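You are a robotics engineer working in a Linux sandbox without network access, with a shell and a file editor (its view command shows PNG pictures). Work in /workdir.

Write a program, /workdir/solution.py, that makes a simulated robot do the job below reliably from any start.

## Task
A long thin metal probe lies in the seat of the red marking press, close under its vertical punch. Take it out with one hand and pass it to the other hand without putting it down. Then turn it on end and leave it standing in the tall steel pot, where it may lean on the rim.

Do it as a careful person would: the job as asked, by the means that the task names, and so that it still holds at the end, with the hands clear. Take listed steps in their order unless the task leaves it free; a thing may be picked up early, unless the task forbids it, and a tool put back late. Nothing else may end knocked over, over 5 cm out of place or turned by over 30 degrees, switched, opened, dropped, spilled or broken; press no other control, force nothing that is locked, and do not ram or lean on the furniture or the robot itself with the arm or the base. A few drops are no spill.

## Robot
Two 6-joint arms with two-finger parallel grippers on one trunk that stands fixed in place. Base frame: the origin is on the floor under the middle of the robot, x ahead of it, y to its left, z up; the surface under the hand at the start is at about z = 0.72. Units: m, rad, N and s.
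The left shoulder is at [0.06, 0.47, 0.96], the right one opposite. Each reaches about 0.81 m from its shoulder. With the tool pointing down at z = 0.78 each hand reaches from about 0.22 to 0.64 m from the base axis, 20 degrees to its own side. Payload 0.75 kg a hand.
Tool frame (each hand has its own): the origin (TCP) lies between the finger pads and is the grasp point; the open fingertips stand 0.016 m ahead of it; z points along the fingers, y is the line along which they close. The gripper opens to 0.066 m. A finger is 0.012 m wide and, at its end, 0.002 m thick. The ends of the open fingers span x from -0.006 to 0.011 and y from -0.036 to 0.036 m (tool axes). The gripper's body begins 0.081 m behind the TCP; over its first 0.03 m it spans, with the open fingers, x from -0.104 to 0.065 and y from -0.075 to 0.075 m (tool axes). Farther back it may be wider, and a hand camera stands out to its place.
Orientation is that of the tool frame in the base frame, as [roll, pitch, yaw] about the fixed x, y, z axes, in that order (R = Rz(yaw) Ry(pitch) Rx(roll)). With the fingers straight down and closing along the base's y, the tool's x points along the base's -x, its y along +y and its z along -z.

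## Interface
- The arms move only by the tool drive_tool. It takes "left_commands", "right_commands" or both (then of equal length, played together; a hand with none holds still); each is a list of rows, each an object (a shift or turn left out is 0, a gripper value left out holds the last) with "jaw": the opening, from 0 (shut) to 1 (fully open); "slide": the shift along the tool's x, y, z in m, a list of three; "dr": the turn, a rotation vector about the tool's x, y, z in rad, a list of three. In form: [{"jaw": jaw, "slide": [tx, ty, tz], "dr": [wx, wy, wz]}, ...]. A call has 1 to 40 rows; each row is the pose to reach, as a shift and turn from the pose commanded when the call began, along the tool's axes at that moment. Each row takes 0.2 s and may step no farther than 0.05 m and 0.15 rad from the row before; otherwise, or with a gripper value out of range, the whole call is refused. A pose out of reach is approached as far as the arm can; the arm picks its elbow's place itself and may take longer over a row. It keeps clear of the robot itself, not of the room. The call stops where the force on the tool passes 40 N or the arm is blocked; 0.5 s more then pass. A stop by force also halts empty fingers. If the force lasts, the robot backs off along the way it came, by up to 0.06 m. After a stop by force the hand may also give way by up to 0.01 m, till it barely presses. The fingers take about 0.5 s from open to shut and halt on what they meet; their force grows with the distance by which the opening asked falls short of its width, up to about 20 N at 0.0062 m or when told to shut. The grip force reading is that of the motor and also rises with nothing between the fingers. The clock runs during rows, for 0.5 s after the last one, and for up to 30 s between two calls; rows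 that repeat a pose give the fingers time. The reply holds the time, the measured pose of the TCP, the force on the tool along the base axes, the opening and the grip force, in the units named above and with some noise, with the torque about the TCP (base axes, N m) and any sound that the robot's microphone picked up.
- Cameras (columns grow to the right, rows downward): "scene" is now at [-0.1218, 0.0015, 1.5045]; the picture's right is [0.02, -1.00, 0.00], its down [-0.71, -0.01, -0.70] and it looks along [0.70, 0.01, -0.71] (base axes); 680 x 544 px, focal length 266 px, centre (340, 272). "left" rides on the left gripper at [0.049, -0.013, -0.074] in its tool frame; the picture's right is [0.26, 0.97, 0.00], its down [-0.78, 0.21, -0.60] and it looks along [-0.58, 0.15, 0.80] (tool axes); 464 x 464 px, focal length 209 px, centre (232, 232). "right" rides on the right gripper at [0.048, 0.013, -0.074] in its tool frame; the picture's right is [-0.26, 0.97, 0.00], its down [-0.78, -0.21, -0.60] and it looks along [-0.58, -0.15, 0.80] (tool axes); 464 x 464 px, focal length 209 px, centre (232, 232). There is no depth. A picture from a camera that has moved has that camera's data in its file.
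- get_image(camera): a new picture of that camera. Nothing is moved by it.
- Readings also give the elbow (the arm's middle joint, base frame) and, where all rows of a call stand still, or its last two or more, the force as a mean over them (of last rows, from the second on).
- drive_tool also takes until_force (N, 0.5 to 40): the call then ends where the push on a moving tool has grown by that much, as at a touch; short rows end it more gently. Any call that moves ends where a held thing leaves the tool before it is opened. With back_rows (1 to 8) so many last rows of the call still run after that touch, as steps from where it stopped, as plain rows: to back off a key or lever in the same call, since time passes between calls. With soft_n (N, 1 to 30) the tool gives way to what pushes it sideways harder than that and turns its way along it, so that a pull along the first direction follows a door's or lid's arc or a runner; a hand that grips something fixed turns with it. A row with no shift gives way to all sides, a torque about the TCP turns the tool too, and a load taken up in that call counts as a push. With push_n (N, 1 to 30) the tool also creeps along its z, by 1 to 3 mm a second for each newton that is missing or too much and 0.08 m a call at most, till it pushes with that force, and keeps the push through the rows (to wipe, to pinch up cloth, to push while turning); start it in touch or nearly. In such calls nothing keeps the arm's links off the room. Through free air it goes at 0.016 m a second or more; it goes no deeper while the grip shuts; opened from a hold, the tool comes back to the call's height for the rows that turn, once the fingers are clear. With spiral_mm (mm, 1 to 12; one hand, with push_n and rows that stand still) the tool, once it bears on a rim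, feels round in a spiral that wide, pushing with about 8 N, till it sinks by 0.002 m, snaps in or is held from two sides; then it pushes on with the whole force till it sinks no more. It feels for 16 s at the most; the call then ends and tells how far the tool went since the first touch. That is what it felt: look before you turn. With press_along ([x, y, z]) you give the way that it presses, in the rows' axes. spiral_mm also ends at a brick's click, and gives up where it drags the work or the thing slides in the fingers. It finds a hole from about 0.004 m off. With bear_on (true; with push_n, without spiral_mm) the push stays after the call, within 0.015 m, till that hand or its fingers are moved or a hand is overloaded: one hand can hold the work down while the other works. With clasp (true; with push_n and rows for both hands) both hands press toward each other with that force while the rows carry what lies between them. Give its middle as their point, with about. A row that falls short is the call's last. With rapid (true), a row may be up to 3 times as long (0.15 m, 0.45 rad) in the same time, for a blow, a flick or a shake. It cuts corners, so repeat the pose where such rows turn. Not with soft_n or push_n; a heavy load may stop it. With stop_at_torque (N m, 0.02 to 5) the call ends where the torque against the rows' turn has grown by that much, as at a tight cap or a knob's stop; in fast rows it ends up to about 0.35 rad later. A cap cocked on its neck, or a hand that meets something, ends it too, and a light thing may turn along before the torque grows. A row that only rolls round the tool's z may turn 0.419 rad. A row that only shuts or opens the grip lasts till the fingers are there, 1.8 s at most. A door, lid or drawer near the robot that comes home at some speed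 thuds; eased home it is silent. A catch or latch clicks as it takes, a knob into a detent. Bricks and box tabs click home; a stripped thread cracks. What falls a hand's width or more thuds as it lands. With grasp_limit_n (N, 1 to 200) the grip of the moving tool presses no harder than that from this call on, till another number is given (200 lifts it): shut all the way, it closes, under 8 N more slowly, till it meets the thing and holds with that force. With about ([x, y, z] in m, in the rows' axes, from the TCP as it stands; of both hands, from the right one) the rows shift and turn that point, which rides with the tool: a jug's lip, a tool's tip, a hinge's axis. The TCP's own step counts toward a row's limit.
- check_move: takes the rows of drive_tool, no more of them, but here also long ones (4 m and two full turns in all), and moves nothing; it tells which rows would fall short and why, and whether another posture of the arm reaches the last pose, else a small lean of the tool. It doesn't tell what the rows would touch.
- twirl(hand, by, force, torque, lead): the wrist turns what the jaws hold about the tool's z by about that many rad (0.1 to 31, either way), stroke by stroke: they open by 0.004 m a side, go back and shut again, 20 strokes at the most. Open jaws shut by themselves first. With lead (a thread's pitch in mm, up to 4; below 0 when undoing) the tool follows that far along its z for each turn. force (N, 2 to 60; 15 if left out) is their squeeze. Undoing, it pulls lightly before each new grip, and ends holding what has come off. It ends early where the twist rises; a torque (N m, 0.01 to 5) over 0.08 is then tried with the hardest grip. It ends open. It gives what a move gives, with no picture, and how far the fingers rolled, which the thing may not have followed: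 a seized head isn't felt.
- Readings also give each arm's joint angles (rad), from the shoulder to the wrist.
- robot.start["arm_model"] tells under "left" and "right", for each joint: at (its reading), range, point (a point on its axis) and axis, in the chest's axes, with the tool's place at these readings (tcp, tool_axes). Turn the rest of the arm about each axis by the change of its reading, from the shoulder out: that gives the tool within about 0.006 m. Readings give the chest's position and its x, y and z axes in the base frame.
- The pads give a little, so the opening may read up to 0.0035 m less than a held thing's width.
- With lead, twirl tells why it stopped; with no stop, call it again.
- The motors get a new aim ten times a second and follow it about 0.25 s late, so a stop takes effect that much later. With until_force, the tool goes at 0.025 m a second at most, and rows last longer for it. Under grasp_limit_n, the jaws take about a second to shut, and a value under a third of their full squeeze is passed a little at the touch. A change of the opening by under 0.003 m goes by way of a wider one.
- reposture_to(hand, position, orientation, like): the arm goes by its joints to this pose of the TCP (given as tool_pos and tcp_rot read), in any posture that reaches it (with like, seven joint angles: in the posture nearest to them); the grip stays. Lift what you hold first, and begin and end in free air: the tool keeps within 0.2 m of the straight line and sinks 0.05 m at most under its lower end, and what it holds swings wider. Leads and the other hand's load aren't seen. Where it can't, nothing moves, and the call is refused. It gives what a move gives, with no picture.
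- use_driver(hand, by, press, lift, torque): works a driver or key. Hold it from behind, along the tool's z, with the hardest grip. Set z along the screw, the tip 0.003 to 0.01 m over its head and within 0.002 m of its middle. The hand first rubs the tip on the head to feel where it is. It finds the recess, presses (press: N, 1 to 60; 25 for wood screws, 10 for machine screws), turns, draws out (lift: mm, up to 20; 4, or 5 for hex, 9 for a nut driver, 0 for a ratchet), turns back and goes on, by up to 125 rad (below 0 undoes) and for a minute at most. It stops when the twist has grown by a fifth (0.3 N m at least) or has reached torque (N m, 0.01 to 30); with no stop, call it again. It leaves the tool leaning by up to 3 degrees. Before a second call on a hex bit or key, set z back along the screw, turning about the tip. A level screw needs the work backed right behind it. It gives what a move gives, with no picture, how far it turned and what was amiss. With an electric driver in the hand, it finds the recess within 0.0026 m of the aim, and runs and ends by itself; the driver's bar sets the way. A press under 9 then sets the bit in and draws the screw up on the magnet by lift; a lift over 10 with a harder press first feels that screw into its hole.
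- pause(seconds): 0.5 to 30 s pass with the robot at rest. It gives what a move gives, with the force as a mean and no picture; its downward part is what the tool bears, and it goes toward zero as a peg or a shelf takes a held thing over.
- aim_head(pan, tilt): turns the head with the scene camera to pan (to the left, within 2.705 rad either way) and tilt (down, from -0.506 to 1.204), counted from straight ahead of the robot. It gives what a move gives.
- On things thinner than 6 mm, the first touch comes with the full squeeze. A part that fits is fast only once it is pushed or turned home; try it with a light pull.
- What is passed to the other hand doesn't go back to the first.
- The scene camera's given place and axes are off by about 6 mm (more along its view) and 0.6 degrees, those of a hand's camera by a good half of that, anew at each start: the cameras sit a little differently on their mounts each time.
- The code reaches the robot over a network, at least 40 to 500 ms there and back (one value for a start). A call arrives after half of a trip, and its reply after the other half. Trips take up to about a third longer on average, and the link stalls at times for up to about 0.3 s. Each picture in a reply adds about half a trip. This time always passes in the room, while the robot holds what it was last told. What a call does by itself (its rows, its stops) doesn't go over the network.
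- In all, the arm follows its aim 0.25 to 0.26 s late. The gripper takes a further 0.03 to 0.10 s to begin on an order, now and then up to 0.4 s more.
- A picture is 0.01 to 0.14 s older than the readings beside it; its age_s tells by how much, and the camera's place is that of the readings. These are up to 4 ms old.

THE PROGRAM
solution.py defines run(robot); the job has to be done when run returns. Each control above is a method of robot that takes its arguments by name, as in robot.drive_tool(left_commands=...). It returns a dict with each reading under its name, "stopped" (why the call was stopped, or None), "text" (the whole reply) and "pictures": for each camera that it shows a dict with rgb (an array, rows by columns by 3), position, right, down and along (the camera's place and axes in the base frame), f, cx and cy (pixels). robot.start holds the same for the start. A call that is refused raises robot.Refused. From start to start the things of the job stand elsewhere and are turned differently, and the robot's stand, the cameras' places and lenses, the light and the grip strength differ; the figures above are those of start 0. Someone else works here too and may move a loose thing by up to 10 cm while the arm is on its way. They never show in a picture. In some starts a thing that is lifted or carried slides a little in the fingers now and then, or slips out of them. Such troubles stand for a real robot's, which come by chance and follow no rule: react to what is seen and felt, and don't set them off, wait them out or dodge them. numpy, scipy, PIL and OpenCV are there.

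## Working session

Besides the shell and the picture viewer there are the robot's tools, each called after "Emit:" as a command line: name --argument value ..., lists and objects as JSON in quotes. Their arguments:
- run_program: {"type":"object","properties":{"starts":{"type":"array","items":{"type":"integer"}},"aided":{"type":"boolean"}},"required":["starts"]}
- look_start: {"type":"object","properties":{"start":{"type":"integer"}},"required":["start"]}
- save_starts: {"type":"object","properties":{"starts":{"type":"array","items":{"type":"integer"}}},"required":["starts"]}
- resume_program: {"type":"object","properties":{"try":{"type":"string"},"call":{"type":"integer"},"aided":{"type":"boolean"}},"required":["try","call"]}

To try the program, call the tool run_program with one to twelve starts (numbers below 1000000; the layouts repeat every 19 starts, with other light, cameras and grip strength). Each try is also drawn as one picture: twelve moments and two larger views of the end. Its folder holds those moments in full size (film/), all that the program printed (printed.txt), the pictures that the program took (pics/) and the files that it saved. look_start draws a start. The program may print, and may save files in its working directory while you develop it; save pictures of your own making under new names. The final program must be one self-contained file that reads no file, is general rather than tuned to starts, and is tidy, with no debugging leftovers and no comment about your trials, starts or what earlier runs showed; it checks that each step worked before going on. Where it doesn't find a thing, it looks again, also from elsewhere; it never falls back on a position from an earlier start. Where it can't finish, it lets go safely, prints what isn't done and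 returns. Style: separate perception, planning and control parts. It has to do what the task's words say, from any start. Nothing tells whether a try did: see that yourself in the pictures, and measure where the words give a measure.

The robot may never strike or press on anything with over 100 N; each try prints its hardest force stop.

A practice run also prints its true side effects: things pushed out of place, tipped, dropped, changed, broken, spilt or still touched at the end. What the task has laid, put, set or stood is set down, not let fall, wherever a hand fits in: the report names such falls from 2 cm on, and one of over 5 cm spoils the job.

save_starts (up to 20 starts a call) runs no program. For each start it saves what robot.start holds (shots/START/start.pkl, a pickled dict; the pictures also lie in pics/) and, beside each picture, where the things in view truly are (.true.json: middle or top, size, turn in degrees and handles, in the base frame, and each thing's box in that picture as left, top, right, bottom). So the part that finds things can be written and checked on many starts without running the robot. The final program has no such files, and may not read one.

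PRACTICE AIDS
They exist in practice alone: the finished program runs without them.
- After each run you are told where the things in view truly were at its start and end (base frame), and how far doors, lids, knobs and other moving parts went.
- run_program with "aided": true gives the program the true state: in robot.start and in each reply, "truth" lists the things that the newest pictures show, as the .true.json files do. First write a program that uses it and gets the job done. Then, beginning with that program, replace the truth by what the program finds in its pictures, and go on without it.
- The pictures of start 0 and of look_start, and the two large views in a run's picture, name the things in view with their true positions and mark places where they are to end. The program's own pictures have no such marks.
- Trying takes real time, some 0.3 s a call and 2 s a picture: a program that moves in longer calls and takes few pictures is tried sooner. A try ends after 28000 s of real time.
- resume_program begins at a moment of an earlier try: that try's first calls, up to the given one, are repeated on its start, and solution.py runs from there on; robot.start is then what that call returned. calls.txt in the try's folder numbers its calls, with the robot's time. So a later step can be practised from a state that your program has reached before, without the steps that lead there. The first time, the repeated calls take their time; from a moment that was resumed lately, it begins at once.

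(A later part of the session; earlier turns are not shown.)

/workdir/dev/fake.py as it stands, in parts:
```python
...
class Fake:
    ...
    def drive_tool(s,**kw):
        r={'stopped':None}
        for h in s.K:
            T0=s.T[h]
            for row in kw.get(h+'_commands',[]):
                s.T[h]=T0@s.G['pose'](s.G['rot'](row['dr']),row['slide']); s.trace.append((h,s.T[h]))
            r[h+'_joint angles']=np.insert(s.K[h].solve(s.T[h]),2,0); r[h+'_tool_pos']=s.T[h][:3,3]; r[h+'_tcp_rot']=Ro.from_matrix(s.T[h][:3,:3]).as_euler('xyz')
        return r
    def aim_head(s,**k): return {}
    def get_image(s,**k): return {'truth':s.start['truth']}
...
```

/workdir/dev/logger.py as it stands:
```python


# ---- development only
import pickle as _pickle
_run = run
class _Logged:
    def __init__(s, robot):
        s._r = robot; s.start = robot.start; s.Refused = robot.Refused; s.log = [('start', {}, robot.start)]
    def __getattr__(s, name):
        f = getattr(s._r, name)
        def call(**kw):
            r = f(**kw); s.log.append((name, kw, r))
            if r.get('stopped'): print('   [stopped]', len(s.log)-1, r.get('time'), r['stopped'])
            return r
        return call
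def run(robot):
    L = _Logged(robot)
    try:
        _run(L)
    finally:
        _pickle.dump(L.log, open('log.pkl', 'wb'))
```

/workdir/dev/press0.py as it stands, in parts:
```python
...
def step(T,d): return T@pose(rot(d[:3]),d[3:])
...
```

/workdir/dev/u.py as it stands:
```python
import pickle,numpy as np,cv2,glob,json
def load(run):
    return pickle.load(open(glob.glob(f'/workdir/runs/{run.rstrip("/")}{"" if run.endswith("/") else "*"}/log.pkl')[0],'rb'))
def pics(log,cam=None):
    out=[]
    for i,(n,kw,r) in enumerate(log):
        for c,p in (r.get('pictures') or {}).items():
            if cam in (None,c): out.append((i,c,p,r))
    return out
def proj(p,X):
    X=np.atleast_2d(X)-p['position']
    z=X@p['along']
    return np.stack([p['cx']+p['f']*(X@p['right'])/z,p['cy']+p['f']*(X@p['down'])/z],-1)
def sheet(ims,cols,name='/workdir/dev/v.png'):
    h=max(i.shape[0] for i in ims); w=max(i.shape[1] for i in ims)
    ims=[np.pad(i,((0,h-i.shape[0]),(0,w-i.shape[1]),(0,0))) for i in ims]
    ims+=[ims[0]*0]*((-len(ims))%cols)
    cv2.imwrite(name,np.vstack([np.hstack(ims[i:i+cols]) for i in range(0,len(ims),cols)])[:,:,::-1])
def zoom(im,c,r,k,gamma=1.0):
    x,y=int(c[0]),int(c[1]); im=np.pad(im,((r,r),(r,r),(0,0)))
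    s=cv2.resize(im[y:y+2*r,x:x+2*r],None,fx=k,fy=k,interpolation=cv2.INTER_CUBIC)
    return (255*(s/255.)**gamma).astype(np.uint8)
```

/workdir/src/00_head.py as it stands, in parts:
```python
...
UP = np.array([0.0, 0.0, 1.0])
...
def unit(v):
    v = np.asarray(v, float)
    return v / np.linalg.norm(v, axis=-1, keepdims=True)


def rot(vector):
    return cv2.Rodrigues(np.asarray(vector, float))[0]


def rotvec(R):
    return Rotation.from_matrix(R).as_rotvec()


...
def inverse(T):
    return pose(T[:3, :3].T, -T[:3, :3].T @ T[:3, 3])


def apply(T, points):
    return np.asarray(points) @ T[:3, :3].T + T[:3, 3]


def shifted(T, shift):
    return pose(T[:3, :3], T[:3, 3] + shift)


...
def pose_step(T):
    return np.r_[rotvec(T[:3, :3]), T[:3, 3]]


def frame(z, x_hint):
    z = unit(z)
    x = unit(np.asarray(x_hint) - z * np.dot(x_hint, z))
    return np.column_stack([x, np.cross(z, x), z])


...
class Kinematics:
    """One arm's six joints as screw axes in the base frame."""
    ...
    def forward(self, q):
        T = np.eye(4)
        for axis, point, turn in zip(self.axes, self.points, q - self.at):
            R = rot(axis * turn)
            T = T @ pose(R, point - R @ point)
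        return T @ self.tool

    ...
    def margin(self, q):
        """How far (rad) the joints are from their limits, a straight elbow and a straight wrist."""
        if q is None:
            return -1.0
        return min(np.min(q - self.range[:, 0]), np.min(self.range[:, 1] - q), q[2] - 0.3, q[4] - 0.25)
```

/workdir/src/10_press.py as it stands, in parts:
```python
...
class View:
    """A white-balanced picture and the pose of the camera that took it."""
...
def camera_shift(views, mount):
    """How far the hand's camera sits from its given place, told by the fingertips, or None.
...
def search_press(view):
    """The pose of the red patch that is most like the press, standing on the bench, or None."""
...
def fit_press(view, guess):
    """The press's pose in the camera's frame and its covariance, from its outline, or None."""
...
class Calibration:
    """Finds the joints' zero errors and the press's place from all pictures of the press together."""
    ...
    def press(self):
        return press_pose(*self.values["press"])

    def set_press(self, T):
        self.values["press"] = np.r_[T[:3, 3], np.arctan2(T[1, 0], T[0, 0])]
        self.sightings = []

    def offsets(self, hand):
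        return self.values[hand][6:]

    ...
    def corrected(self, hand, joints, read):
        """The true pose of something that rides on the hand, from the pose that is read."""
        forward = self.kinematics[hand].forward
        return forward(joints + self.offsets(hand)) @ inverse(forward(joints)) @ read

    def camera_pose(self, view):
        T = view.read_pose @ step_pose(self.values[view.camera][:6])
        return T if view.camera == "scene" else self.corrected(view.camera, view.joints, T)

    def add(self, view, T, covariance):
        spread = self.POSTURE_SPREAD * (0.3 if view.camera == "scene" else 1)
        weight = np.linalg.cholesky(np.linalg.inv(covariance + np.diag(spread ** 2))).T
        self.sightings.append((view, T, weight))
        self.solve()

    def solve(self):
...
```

```bash
cd /workdir && cat > src/50_arm.py <<'EOF'
# ======================================================================================
# Control
# ======================================================================================

class Stopped(Exception):
    """A move ended early."""


class Arm:
    """Moves one hand to true poses, making up for the joints' zero errors, sag and friction."""

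    FRICTION = np.array([0.002, 0.015, 0.006, 0.004, 0.004, 0.003])
    FULL_OPENING = 0.066

    def __init__(self, robot, hand, calibration):
        self.robot, self.hand, self.calibration = robot, hand, calibration
        self.kinematics = calibration.kinematics[hand]
        self.take(robot.start)
        self.aim, self.sense = self.read, np.zeros(6)

    def take(self, reply):
        self.joints = np.array(reply[self.hand + "_joint angles"])[Kinematics.JOINTS]
        self.read = read_pose(reply, self.hand)
        self.opening = reply[self.hand + "_grip_width"]

    @property
    def pose(self):
        return self.calibration.corrected(self.hand, self.joints, self.read)

    @property
    def true_joints(self):
        return self.joints + self.calibration.offsets(self.hand)

    def reach(self, T):
        q = self.kinematics.solve(T)
        if self.kinematics.margin(q) < -0.15:
            raise Stopped(f"a pose is out of the {self.hand} arm's reach")
        return q

    def drive(self, rows, **options):
        reply = self.robot.drive_tool(**{self.hand + "_commands": rows}, **options)
        self.take(reply)
        if reply["stopped"]:
            self.aim, self.sense = self.read, np.zeros(6)
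            raise Stopped(reply["stopped"])

    def follow(self, path, **options):
        """Go through a list of true joint angles, each joint led by its friction."""
        before = self.true_joints
        lead = self.kinematics.solve(self.aim) - before - self.FRICTION * self.sense
        aims = [self.aim]
        for q in path:
            moving = np.abs(q - before) > 0.002
            self.sense = np.where(moving, np.sign(q - before), self.sense)
            before = np.where(moving, q, before)
            aim = self.kinematics.forward(q + lead + self.FRICTION * self.sense)
            aims += between(aims[-1], aim, 0.045, 0.14)
        aims = aims[1:] + aims[-1:]
        for first in range(0, len(aims), 20):
            steps = [pose_step(inverse(self.aim) @ aim) for aim in aims[first:first + 20]]
            self.aim = aims[first:first + 20][-1]
            self.drive([{"dr": step[:3].tolist(), "slide": step[3:].tolist()} for step in steps], **options)

    def swing(self, *poses):
        """Go through free air, straight by the joints."""
        path = [self.true_joints]
        for T in poses:
            path += joint_path(self.kinematics, path[-1], self.reach(T))
        self.follow(path[1:])

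    def glide(self, *poses, step=0.015, **options):
        """Go in straight lines."""
        path = [self.pose]
        for T in poses:
            path += between(path[-1], T, step, 5 * step)
        self.follow([self.reach(T) for T in path[1:]], **options)

    def settle(self, T, point=(0, 0, 0), tolerance=0.002):
        """Correct the pose until a point of the tool is where it should be."""
        for _ in range(4):
            if np.linalg.norm(apply(self.pose, point) - apply(T, point)) < tolerance:
                return
            self.follow([self.reach(T)])

    def grip(self, opening):
        self.drive([{"jaw": opening / self.FULL_OPENING}] * 2)

    def look(self):
        view = View(self.hand, self.robot.get_image(camera=self.hand)["pictures"][self.hand], self.joints)
        view.pose = self.calibration.camera_pose(view)
        return view

EOF
cat > src/40_plan.py <<'EOF'
# ======================================================================================
# Planning
# ======================================================================================

PROBE_LENGTH = 0.199
PINCH = np.array([0.002, 0.0, 0.003])


def read_pose(reply, hand):
    return pose(Rotation.from_euler("xyz", reply[hand + "_tcp_rot"]).as_matrix(), reply[hand + "_tool_pos"])


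def between(A, B, shift, turn):
    """Poses on the straight way from A to B, in steps of at most this shift and turn."""
    way, arc = B[:3, 3] - A[:3, 3], rotvec(B[:3, :3] @ A[:3, :3].T)
    count = int(max(np.linalg.norm(way) / shift, np.linalg.norm(arc) / turn)) + 1
    return [pose(rot(arc * t) @ A[:3, :3], A[:3, 3] + way * t) for t in np.arange(1, count + 1) / count]


def joint_path(kinematics, start, end):
    """Joint angles on the straight way from start to end, one for each row."""
    poses = [kinematics.forward(q) for q in np.linspace(start, end, 9)]
    steps = 8 * np.array([pose_step(inverse(A) @ B) for A, B in zip(poses, poses[1:])])
    count = int(max(np.linalg.norm(steps[:, :3], axis=1).max() / 0.11, np.linalg.norm(steps[:, 3:], axis=1).max() / 0.03,
                    np.abs(end - start).max() / 0.15)) + 1
    return list(np.linspace(start, end, count + 1)[1:])


def ease(kinematics, poses):
    """The least margin that the joints have at any of the poses."""
    return min(kinematics.margin(kinematics.solve(T)) for T in poses)


def backed(T, distance, rise=0.0):
    return shifted(T, UP * rise - T[:3, 2] * distance)


def looking_pose(mount, eye, target, roll):
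    along = unit(target - eye)
    down = unit(UP - along * along[2])
    return pose(np.column_stack([np.cross(down, along), down, along]) @ rot(UP * roll), eye) @ inverse(mount)


def pinch_pose(probe, overlap, slant, roll):
    along = unit(probe[1] - probe[0])
    R = frame(along, UP) @ rot(UP * roll) @ rot((0, -slant, 0))
    return pose(R, probe[0] + overlap * along - R @ PINCH)


def plan_take(kinematics, probe):
    def score(angles):
        T = pinch_pose(probe, 0.018, *angles)
        return min(0.15, ease(kinematics, [T, backed(T, 0.1)])) + 0.05 * angles[1] - 0.05 * abs(angles[0] - 0.78)

    return max(itertools.product(np.radians(np.arange(30, 60, 5)), -np.radians(np.arange(0, 40, 5))), key=score)


def plan_offer(kinematics, hold, press, pot):
    """The right hand's pose for the handover."""
    front = apply(press, (-0.26, 0.04, 0))
    options = []
    for share, roll in itertools.product(np.linspace(0, 0.7, 8), np.radians([-15, 0, 15, 30])):
        middle = np.r_[(front + share * (pot - front))[:2], 0.94]
        probe = middle + np.outer([-0.5, 0.5], (0, PROBE_LENGTH, 0))
        T = placing_pose(hold, probe[0], frame((0, 1, 0), UP) @ rot(UP * roll))
        left = [pinch_pose(probe[::-1], overlap, 0.3, turn) for overlap, turn in ((0.035, -0.3), (-0.05, -0.3), (-0.05, 0.5))]
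        score = min(ease(kinematics["right"], [T, backed(T, 0.08)]), ease(kinematics["left"], left))
        options.append((score + min(np.linalg.norm((middle - pot)[:2]), 0.22), T))
    return max(options, key=lambda option: option[0])[1]


def placing_pose(hold, butt, R):
    """The tool pose that puts the held probe's butt there and its axis along R's z."""
    return pose(R, butt) @ inverse(pose(frame(hold[1] - hold[0], (1, 0, 0)), hold[0]))


def upright_pose(hold, foot, heading, lean):
    """The tool pose that has the held probe's free end at the foot, leaning toward the heading."""
    R = rot(UP * heading) @ rot((0, lean, 0)) @ frame(-UP, (1, 0, 0))
    return placing_pose(hold, foot - R[:, 2] * PROBE_LENGTH, R)


def insertion_poses(hold, pot, heading, lean):
    side = rot(UP * heading)[:, 0] * np.tan(lean) * 0.05
    return [upright_pose(hold, foot, heading, lean) for foot in (pot + UP * 0.03, pot, pot - side - UP * 0.1)]


def plan_insertion(kinematics, hold, pot):
    def score(angles):
        poses = insertion_poses(hold, pot, *angles)
        return ease(kinematics, poses + [backed(poses[-1], 0.08)])

    return max(itertools.product(np.radians(np.arange(-180, 180, 15)), np.radians([-15, 15])), key=score)

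EOF
cat > dev/e4.py <<'EOF'
def run(robot):
    st = robot.start; hands = ('left', 'right'); tr = {t['name']: t for t in st['truth']}
    K = {h: Kinematics(st, h) for h in hands}
    M = {h: inverse(read_pose(st, h)) @ View(h, st['pictures'][h]).pose for h in hands}
    C = Calibration(K, M); L, R = [Arm(robot, h, C) for h in hands]
    down = frame([0, 0, -1], [-1, 0, 0]); park = {'left': pose(down, [0.30, 0.50, 1.05]), 'right': pose(down, [0.28, -0.60, 1.05])}
    L.swing(park['left']); R.swing(park['right'])
    robot.aim_head(pan=0.0, tilt=0.85)
    def scene():
        r = robot.get_image(camera='scene'); tr.update({t['name']: t for t in r.get('truth', [])})
        v = View('scene', r['pictures']['scene']); v.pose = C.camera_pose(v); return v
    def sight(v):
        f = fit_press(v, C.press)
        if f is None: print('no fit', v.camera)
        else: C.add(v, *f)
        v.pose = C.camera_pose(v); return v
    v = scene(); C.set_press(search_press(v)); sight(v); true0 = np.array(tr['metal probe']['centre'])
    mid = apply(C.press, [0.02, 0, 0.04]); f = unit((mid - K['right'].shoulder) * [1, 1, 0]); l = np.cross(UP, f)
    V = []
    for b, side, up, roll in ((0.26, 0.02, 0.22, 0.4), (0.22, -0.12, 0.2, -0.7)):
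        R.swing(looking_pose(M['right'], mid - f * b + l * side + UP * up, mid, roll)); V.append(sight(R.look()))
    seat = lambda: apply(C.press, [[0, -0.0995, 0], [0, 0.0995, 0]])
    ang = plan_take(K['right'], seat()); G = lambda: pinch_pose(seat(), 0.018, *ang)
    R.swing(backed(G(), 0.10, 0.08)); V.append(R.look())
    sh = camera_shift(V, M['right'])
    if sh is not None: C.shifts['right'] = sh
    sight(V[-1])
    VL = []
    for e, roll in (([0.33, 0.10, 1.10], 0.6), ([0.36, 0.08, 1.08], -.4), ([0.42, 0.10, 1.08], -1.4)):
        L.swing(looking_pose(M['left'], np.array(e), mid, roll)); VL.append(sight(L.look()))
    sh = camera_shift(VL, M['left'])
    if sh is not None: C.shifts['left'] = sh
    L.swing(park['left'])
    R.glide(backed(G(), 0.08, 0.02)); sight(R.look())
    err = lambda A, T: np.round(pose_step(inverse(T) @ A.pose) * 1e3).astype(int)
    R.grip(0.03); R.glide(backed(G(), 0.03)); print('pre', err(R, backed(G(), 0.03))); R.settle(backed(G(), 0.03), tolerance=0.004)
    R.glide(G(), step=0.008); print('at', np.degrees(ang).round(), err(R, G())); R.settle(G()); print('settled', err(R, G())); R.look()
    hold = apply(inverse(R.pose), seat()); hold[:, 1] = 0
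    R.grip(0); print('width', R.opening); R.look()
    up = shifted(G(), UP * 0.018); u = C.press[:3, 0]
    R.glide(up, step=0.006); print('lift', np.round((apply(R.pose, hold) - seat()) * 1e3)[:, 2]); R.settle(up, hold.mean(0), 0.004); R.look()
    R.glide(shifted(up, -u * 0.05), step=0.01); print('out', np.round((apply(R.pose, hold) - seat()) * 1e3)[:, 2])
    R.glide(shifted(up, -u * 0.14 + UP * 0.14), step=0.025)
    pot = np.array(tr['steel pot']['centre']) + UP * 0.055
    R.swing(plan_offer(K, hold, C.press, pot)); R.look(); scene()
    probe = apply(R.pose, hold)[::-1]
    for roll in (0.5, -0.3):
        L.swing(pinch_pose(probe, -0.05, 0.3, roll)); L.look()
    T = pinch_pose(probe, 0.035, 0.3, -0.3)
    L.glide(T); L.settle(T); L.look(); R.look(); print('probe', np.round(probe.mean(0), 3), tr['metal probe'])
    hold = apply(inverse(L.pose), probe); hold[:, 1] = 0
    L.grip(0); print('width', L.opening, R.opening); L.look()
    R.grip(0.066); R.glide(backed(R.pose, 0.08)); R.look(); R.swing(park['right']); L.look(); print('width', L.opening)
    scene(); pot = np.array(tr['steel pot']['centre']) + UP * 0.055 + (C.press[:3, 3] - true0)
    ang = plan_insertion(K['left'], hold, pot); P = insertion_poses(hold, pot, *ang); print('insert', np.degrees(ang).round(), ease(K['left'], P))
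    L.glide(shifted(L.pose, UP * 0.08), step=0.025); L.swing(shifted(P[0], UP * 0.03)); L.look(); L.glide(P[0]); L.settle(P[0], hold[1]); L.look(); scene()
    L.glide(P[1], P[2], step=0.01); L.settle(P[2], hold[1]); L.look(); scene(); print(tr['metal probe'], tr['steel pot']['centre'])
    L.grip(0.066); L.look(); L.glide(backed(L.pose, 0.08, 0.02)); L.look(); L.swing(park['left']); scene(); print(tr['metal probe'])
EOF
cat src/00_head.py src/10_press.py src/40_plan.py src/50_arm.py dev/e4.py dev/logger.py > solution.py; python -c "import solution"
```

```text
(no output)
```

Emit:
run_program --starts '[0]' --aided true

```text
start 0: the program ran to its end; ended at 118 s after 73 calls; force stops 0; side effects: none; picture: runs/005_start0/film.png
truly, at the start (base frame, m): metal probe middle [0.63, -0.185, 0.762], turned -90.0 degrees; steel pot middle [0.477, 0.102, 0.775], turned -72.0 degrees; press lever middle [0.634, -0.219, 1.01], turned to -0.0 degrees (shut 0.0, open 85.0); press ram middle [0.63, -0.185, 0.892], slid to -0.0 (shut 0.0, open 0.038); lid middle [0.665, 0.018, 0.863], turned -90.0 degrees; oil bottle middle [0.665, 0.018, 0.794], turned -90.0 degrees
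truly, at the end (base frame, m): metal probe middle [0.48, 0.122, 0.816], turned -90.0 degrees; steel pot middle [0.477, 0.102, 0.775], turned -72.0 degrees; chip brush middle [0.483, 0.51, 0.727], turned -84.0 degrees; spanner middle [0.335, 0.675, 0.725], turned -90.0 degrees; oilstone middle [0.56, 0.55, 0.731], turned -95.0 degrees
truly, parts that move: press lever turns from 0 (shut) to 85 (open) degrees: -0 at the start, -0 to -0 on the way, -0 at the end; press ram slides from 0 (shut) to 38 (open) mm: -0 at the start, -0 to -0 on the way, -0 at the end; left bench drawer slides from 0 (shut) to 340 (open) mm: 0 at the start, 0 to 0 on the way, 0 at the end; air supply valve turns from 0 (shut) to 90 (open) degrees: 90 at the start, 90 to 90 on the way, 90 at the end; pressure knob turns from 0 (shut) to 180 (open) degrees: 90 at the start, 90 to 90 on the way, 90 at the end; clamp valve turns from 0 (shut) to 60 (open) degrees: 0 at the start, 0 to 0 on the way, 0 at the end; probe feed button slides from 0 (shut) to 4 (open) mm: -0 at the start, -0 to -0 on the way, -0 at the end; spindle speed dial turns from 0 (shut) to 120 (open) degrees: 60 at the start, 60 to 60 on the way, 60 at the end
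pre [ 2  0  2  1  0 -2]
at [ 45. -10.] [ 4  0 -4 -1  0  0]
settled [ 4  0 -4 -1  0  0]
width 0.0029
lift [7. 5.]
out [21. 23.]
probe [ 0.389 -0.091  0.943] {'name': 'metal probe', 'centre': [0.391, -0.099, 0.943], 'size': [0.199, 0.004, 0.004], 'yaw': -90.0, 'tilt': 8, 'foot_top_z': [0.939, 0.946]}
width 0.0029 0.0026
width 0.0029
insert [90. 15.] 0.6853739101837935
{'name': 'metal probe', 'centre': [0.48, 0.109, 0.831], 'size': [0.199, 0.004, 0.004], 'yaw': -90.0, 'tilt': 106, 'foot_top_z': [0.735, 0.927]} [0.477, 0.102, 0.775]
{'name': 'metal probe', 'centre': [0.48, 0.122, 0.816], 'size': [0.199, 0.004, 0.004], 'yaw': -90.0, 'tilt': 118, 'foot_top_z': [0.727, 0.904]}
```

View /workdir/runs/005_start0/film.png

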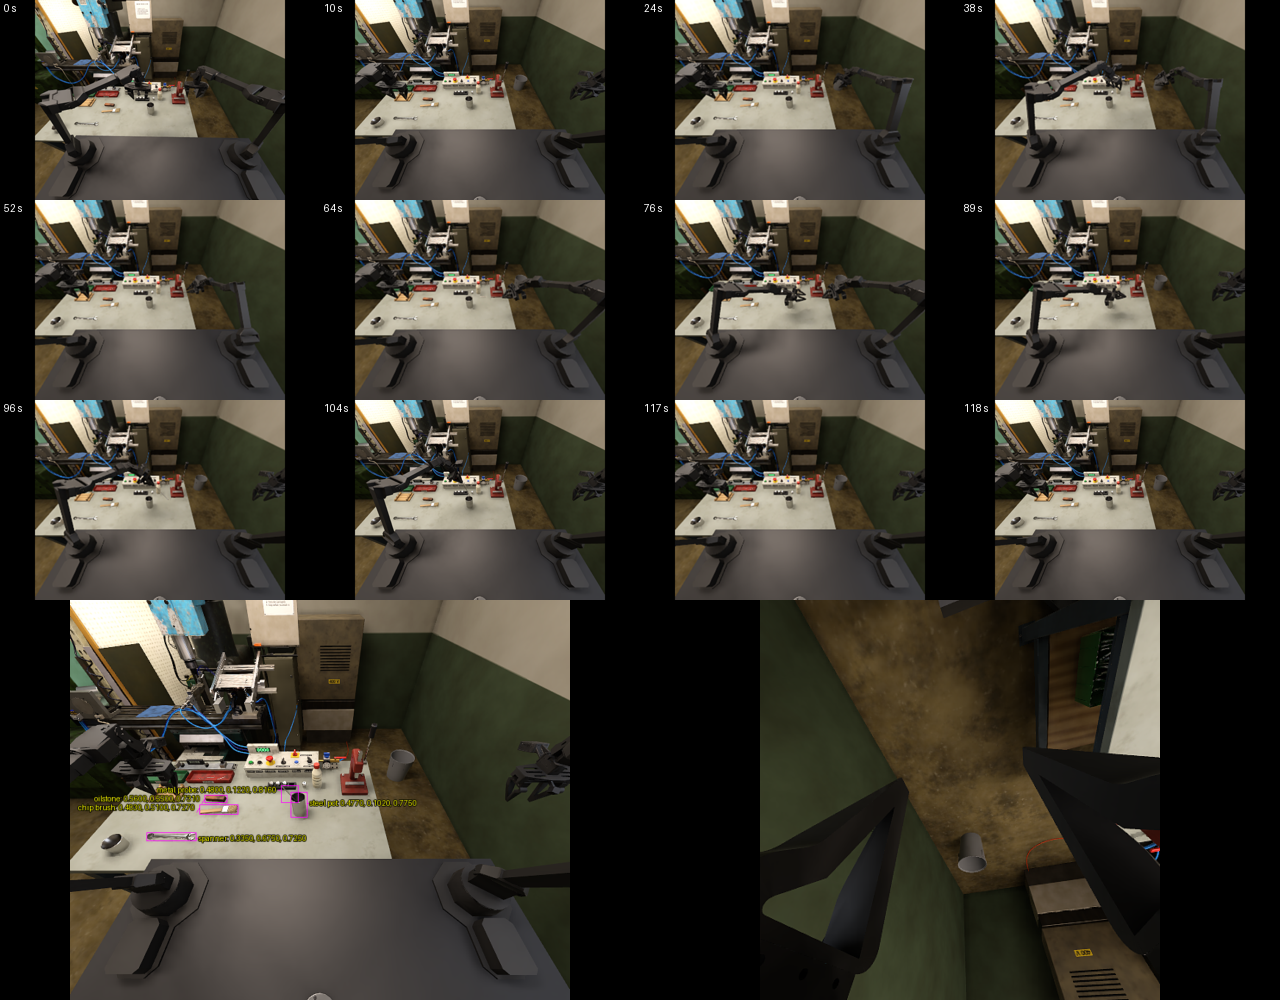

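```bash
cd /workdir/dev && python -c "
from u import *
L=load('005_start0/')
P=[p for p in pics(L)[11:] if p[1]!='scene']
print([(p[0],p[1]) for p in P])
sheet([p['rgb'] for i,c,p,r in P[:16]],4)
"
```

```text
[(25, 'right'), (27, 'right'), (30, 'right'), (34, 'right'), (38, 'left'), (40, 'left'), (44, 'left'), (45, 'right'), (47, 'left'), (50, 'right'), (53, 'left'), (58, 'left'), (63, 'left'), (66, 'left'), (69, 'left'), (71, 'left')]
```

View /workdir/dev/v.png

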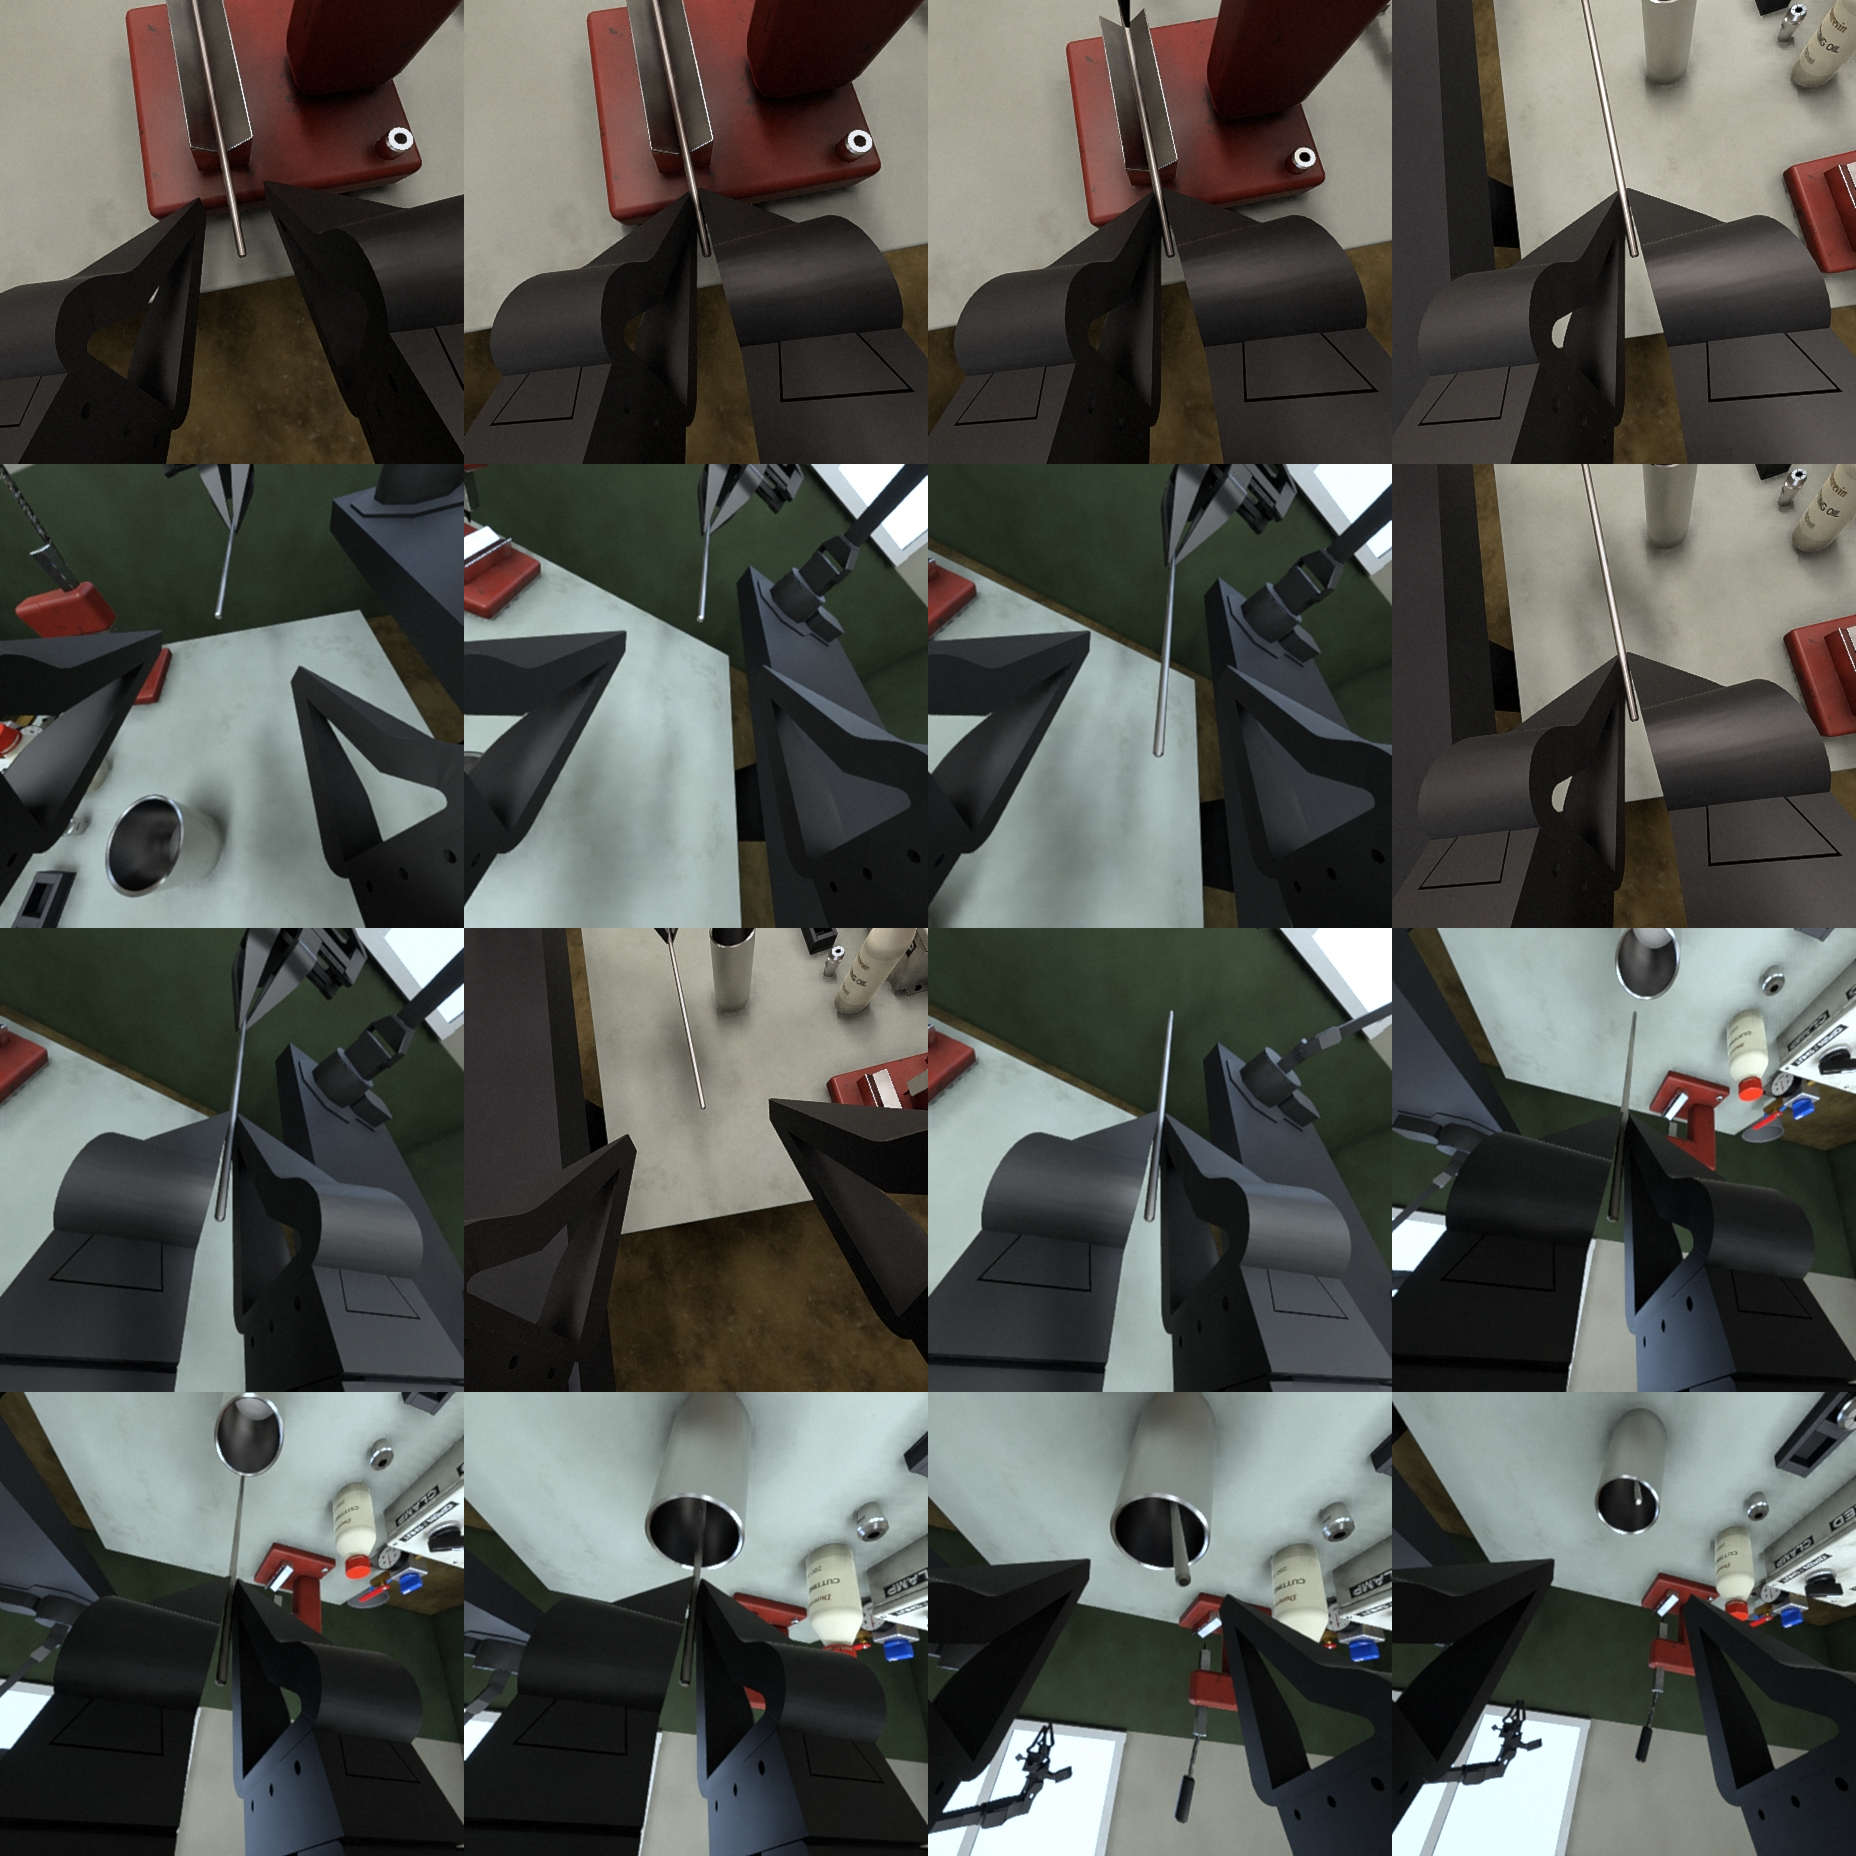

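```bash
cd /workdir && sed -i 's/0.002, 0.015, 0.006/0.002, 0.019, 0.007/' src/50_arm.py && sed -i "s/, tr\['metal probe'\])$/, tr['metal probe']['centre'])/; s/print(tr\['metal probe'\], /print(tr['metal probe']['foot_top_z'], /; s/print(tr\['metal probe'\])/pass/" dev/e4.py && cat src/00_head.py src/10_press.py src/40_plan.py src/50_arm.py dev/e4.py dev/logger.py > solution.py; python -c "import solution"
```

```text
(no output)
```

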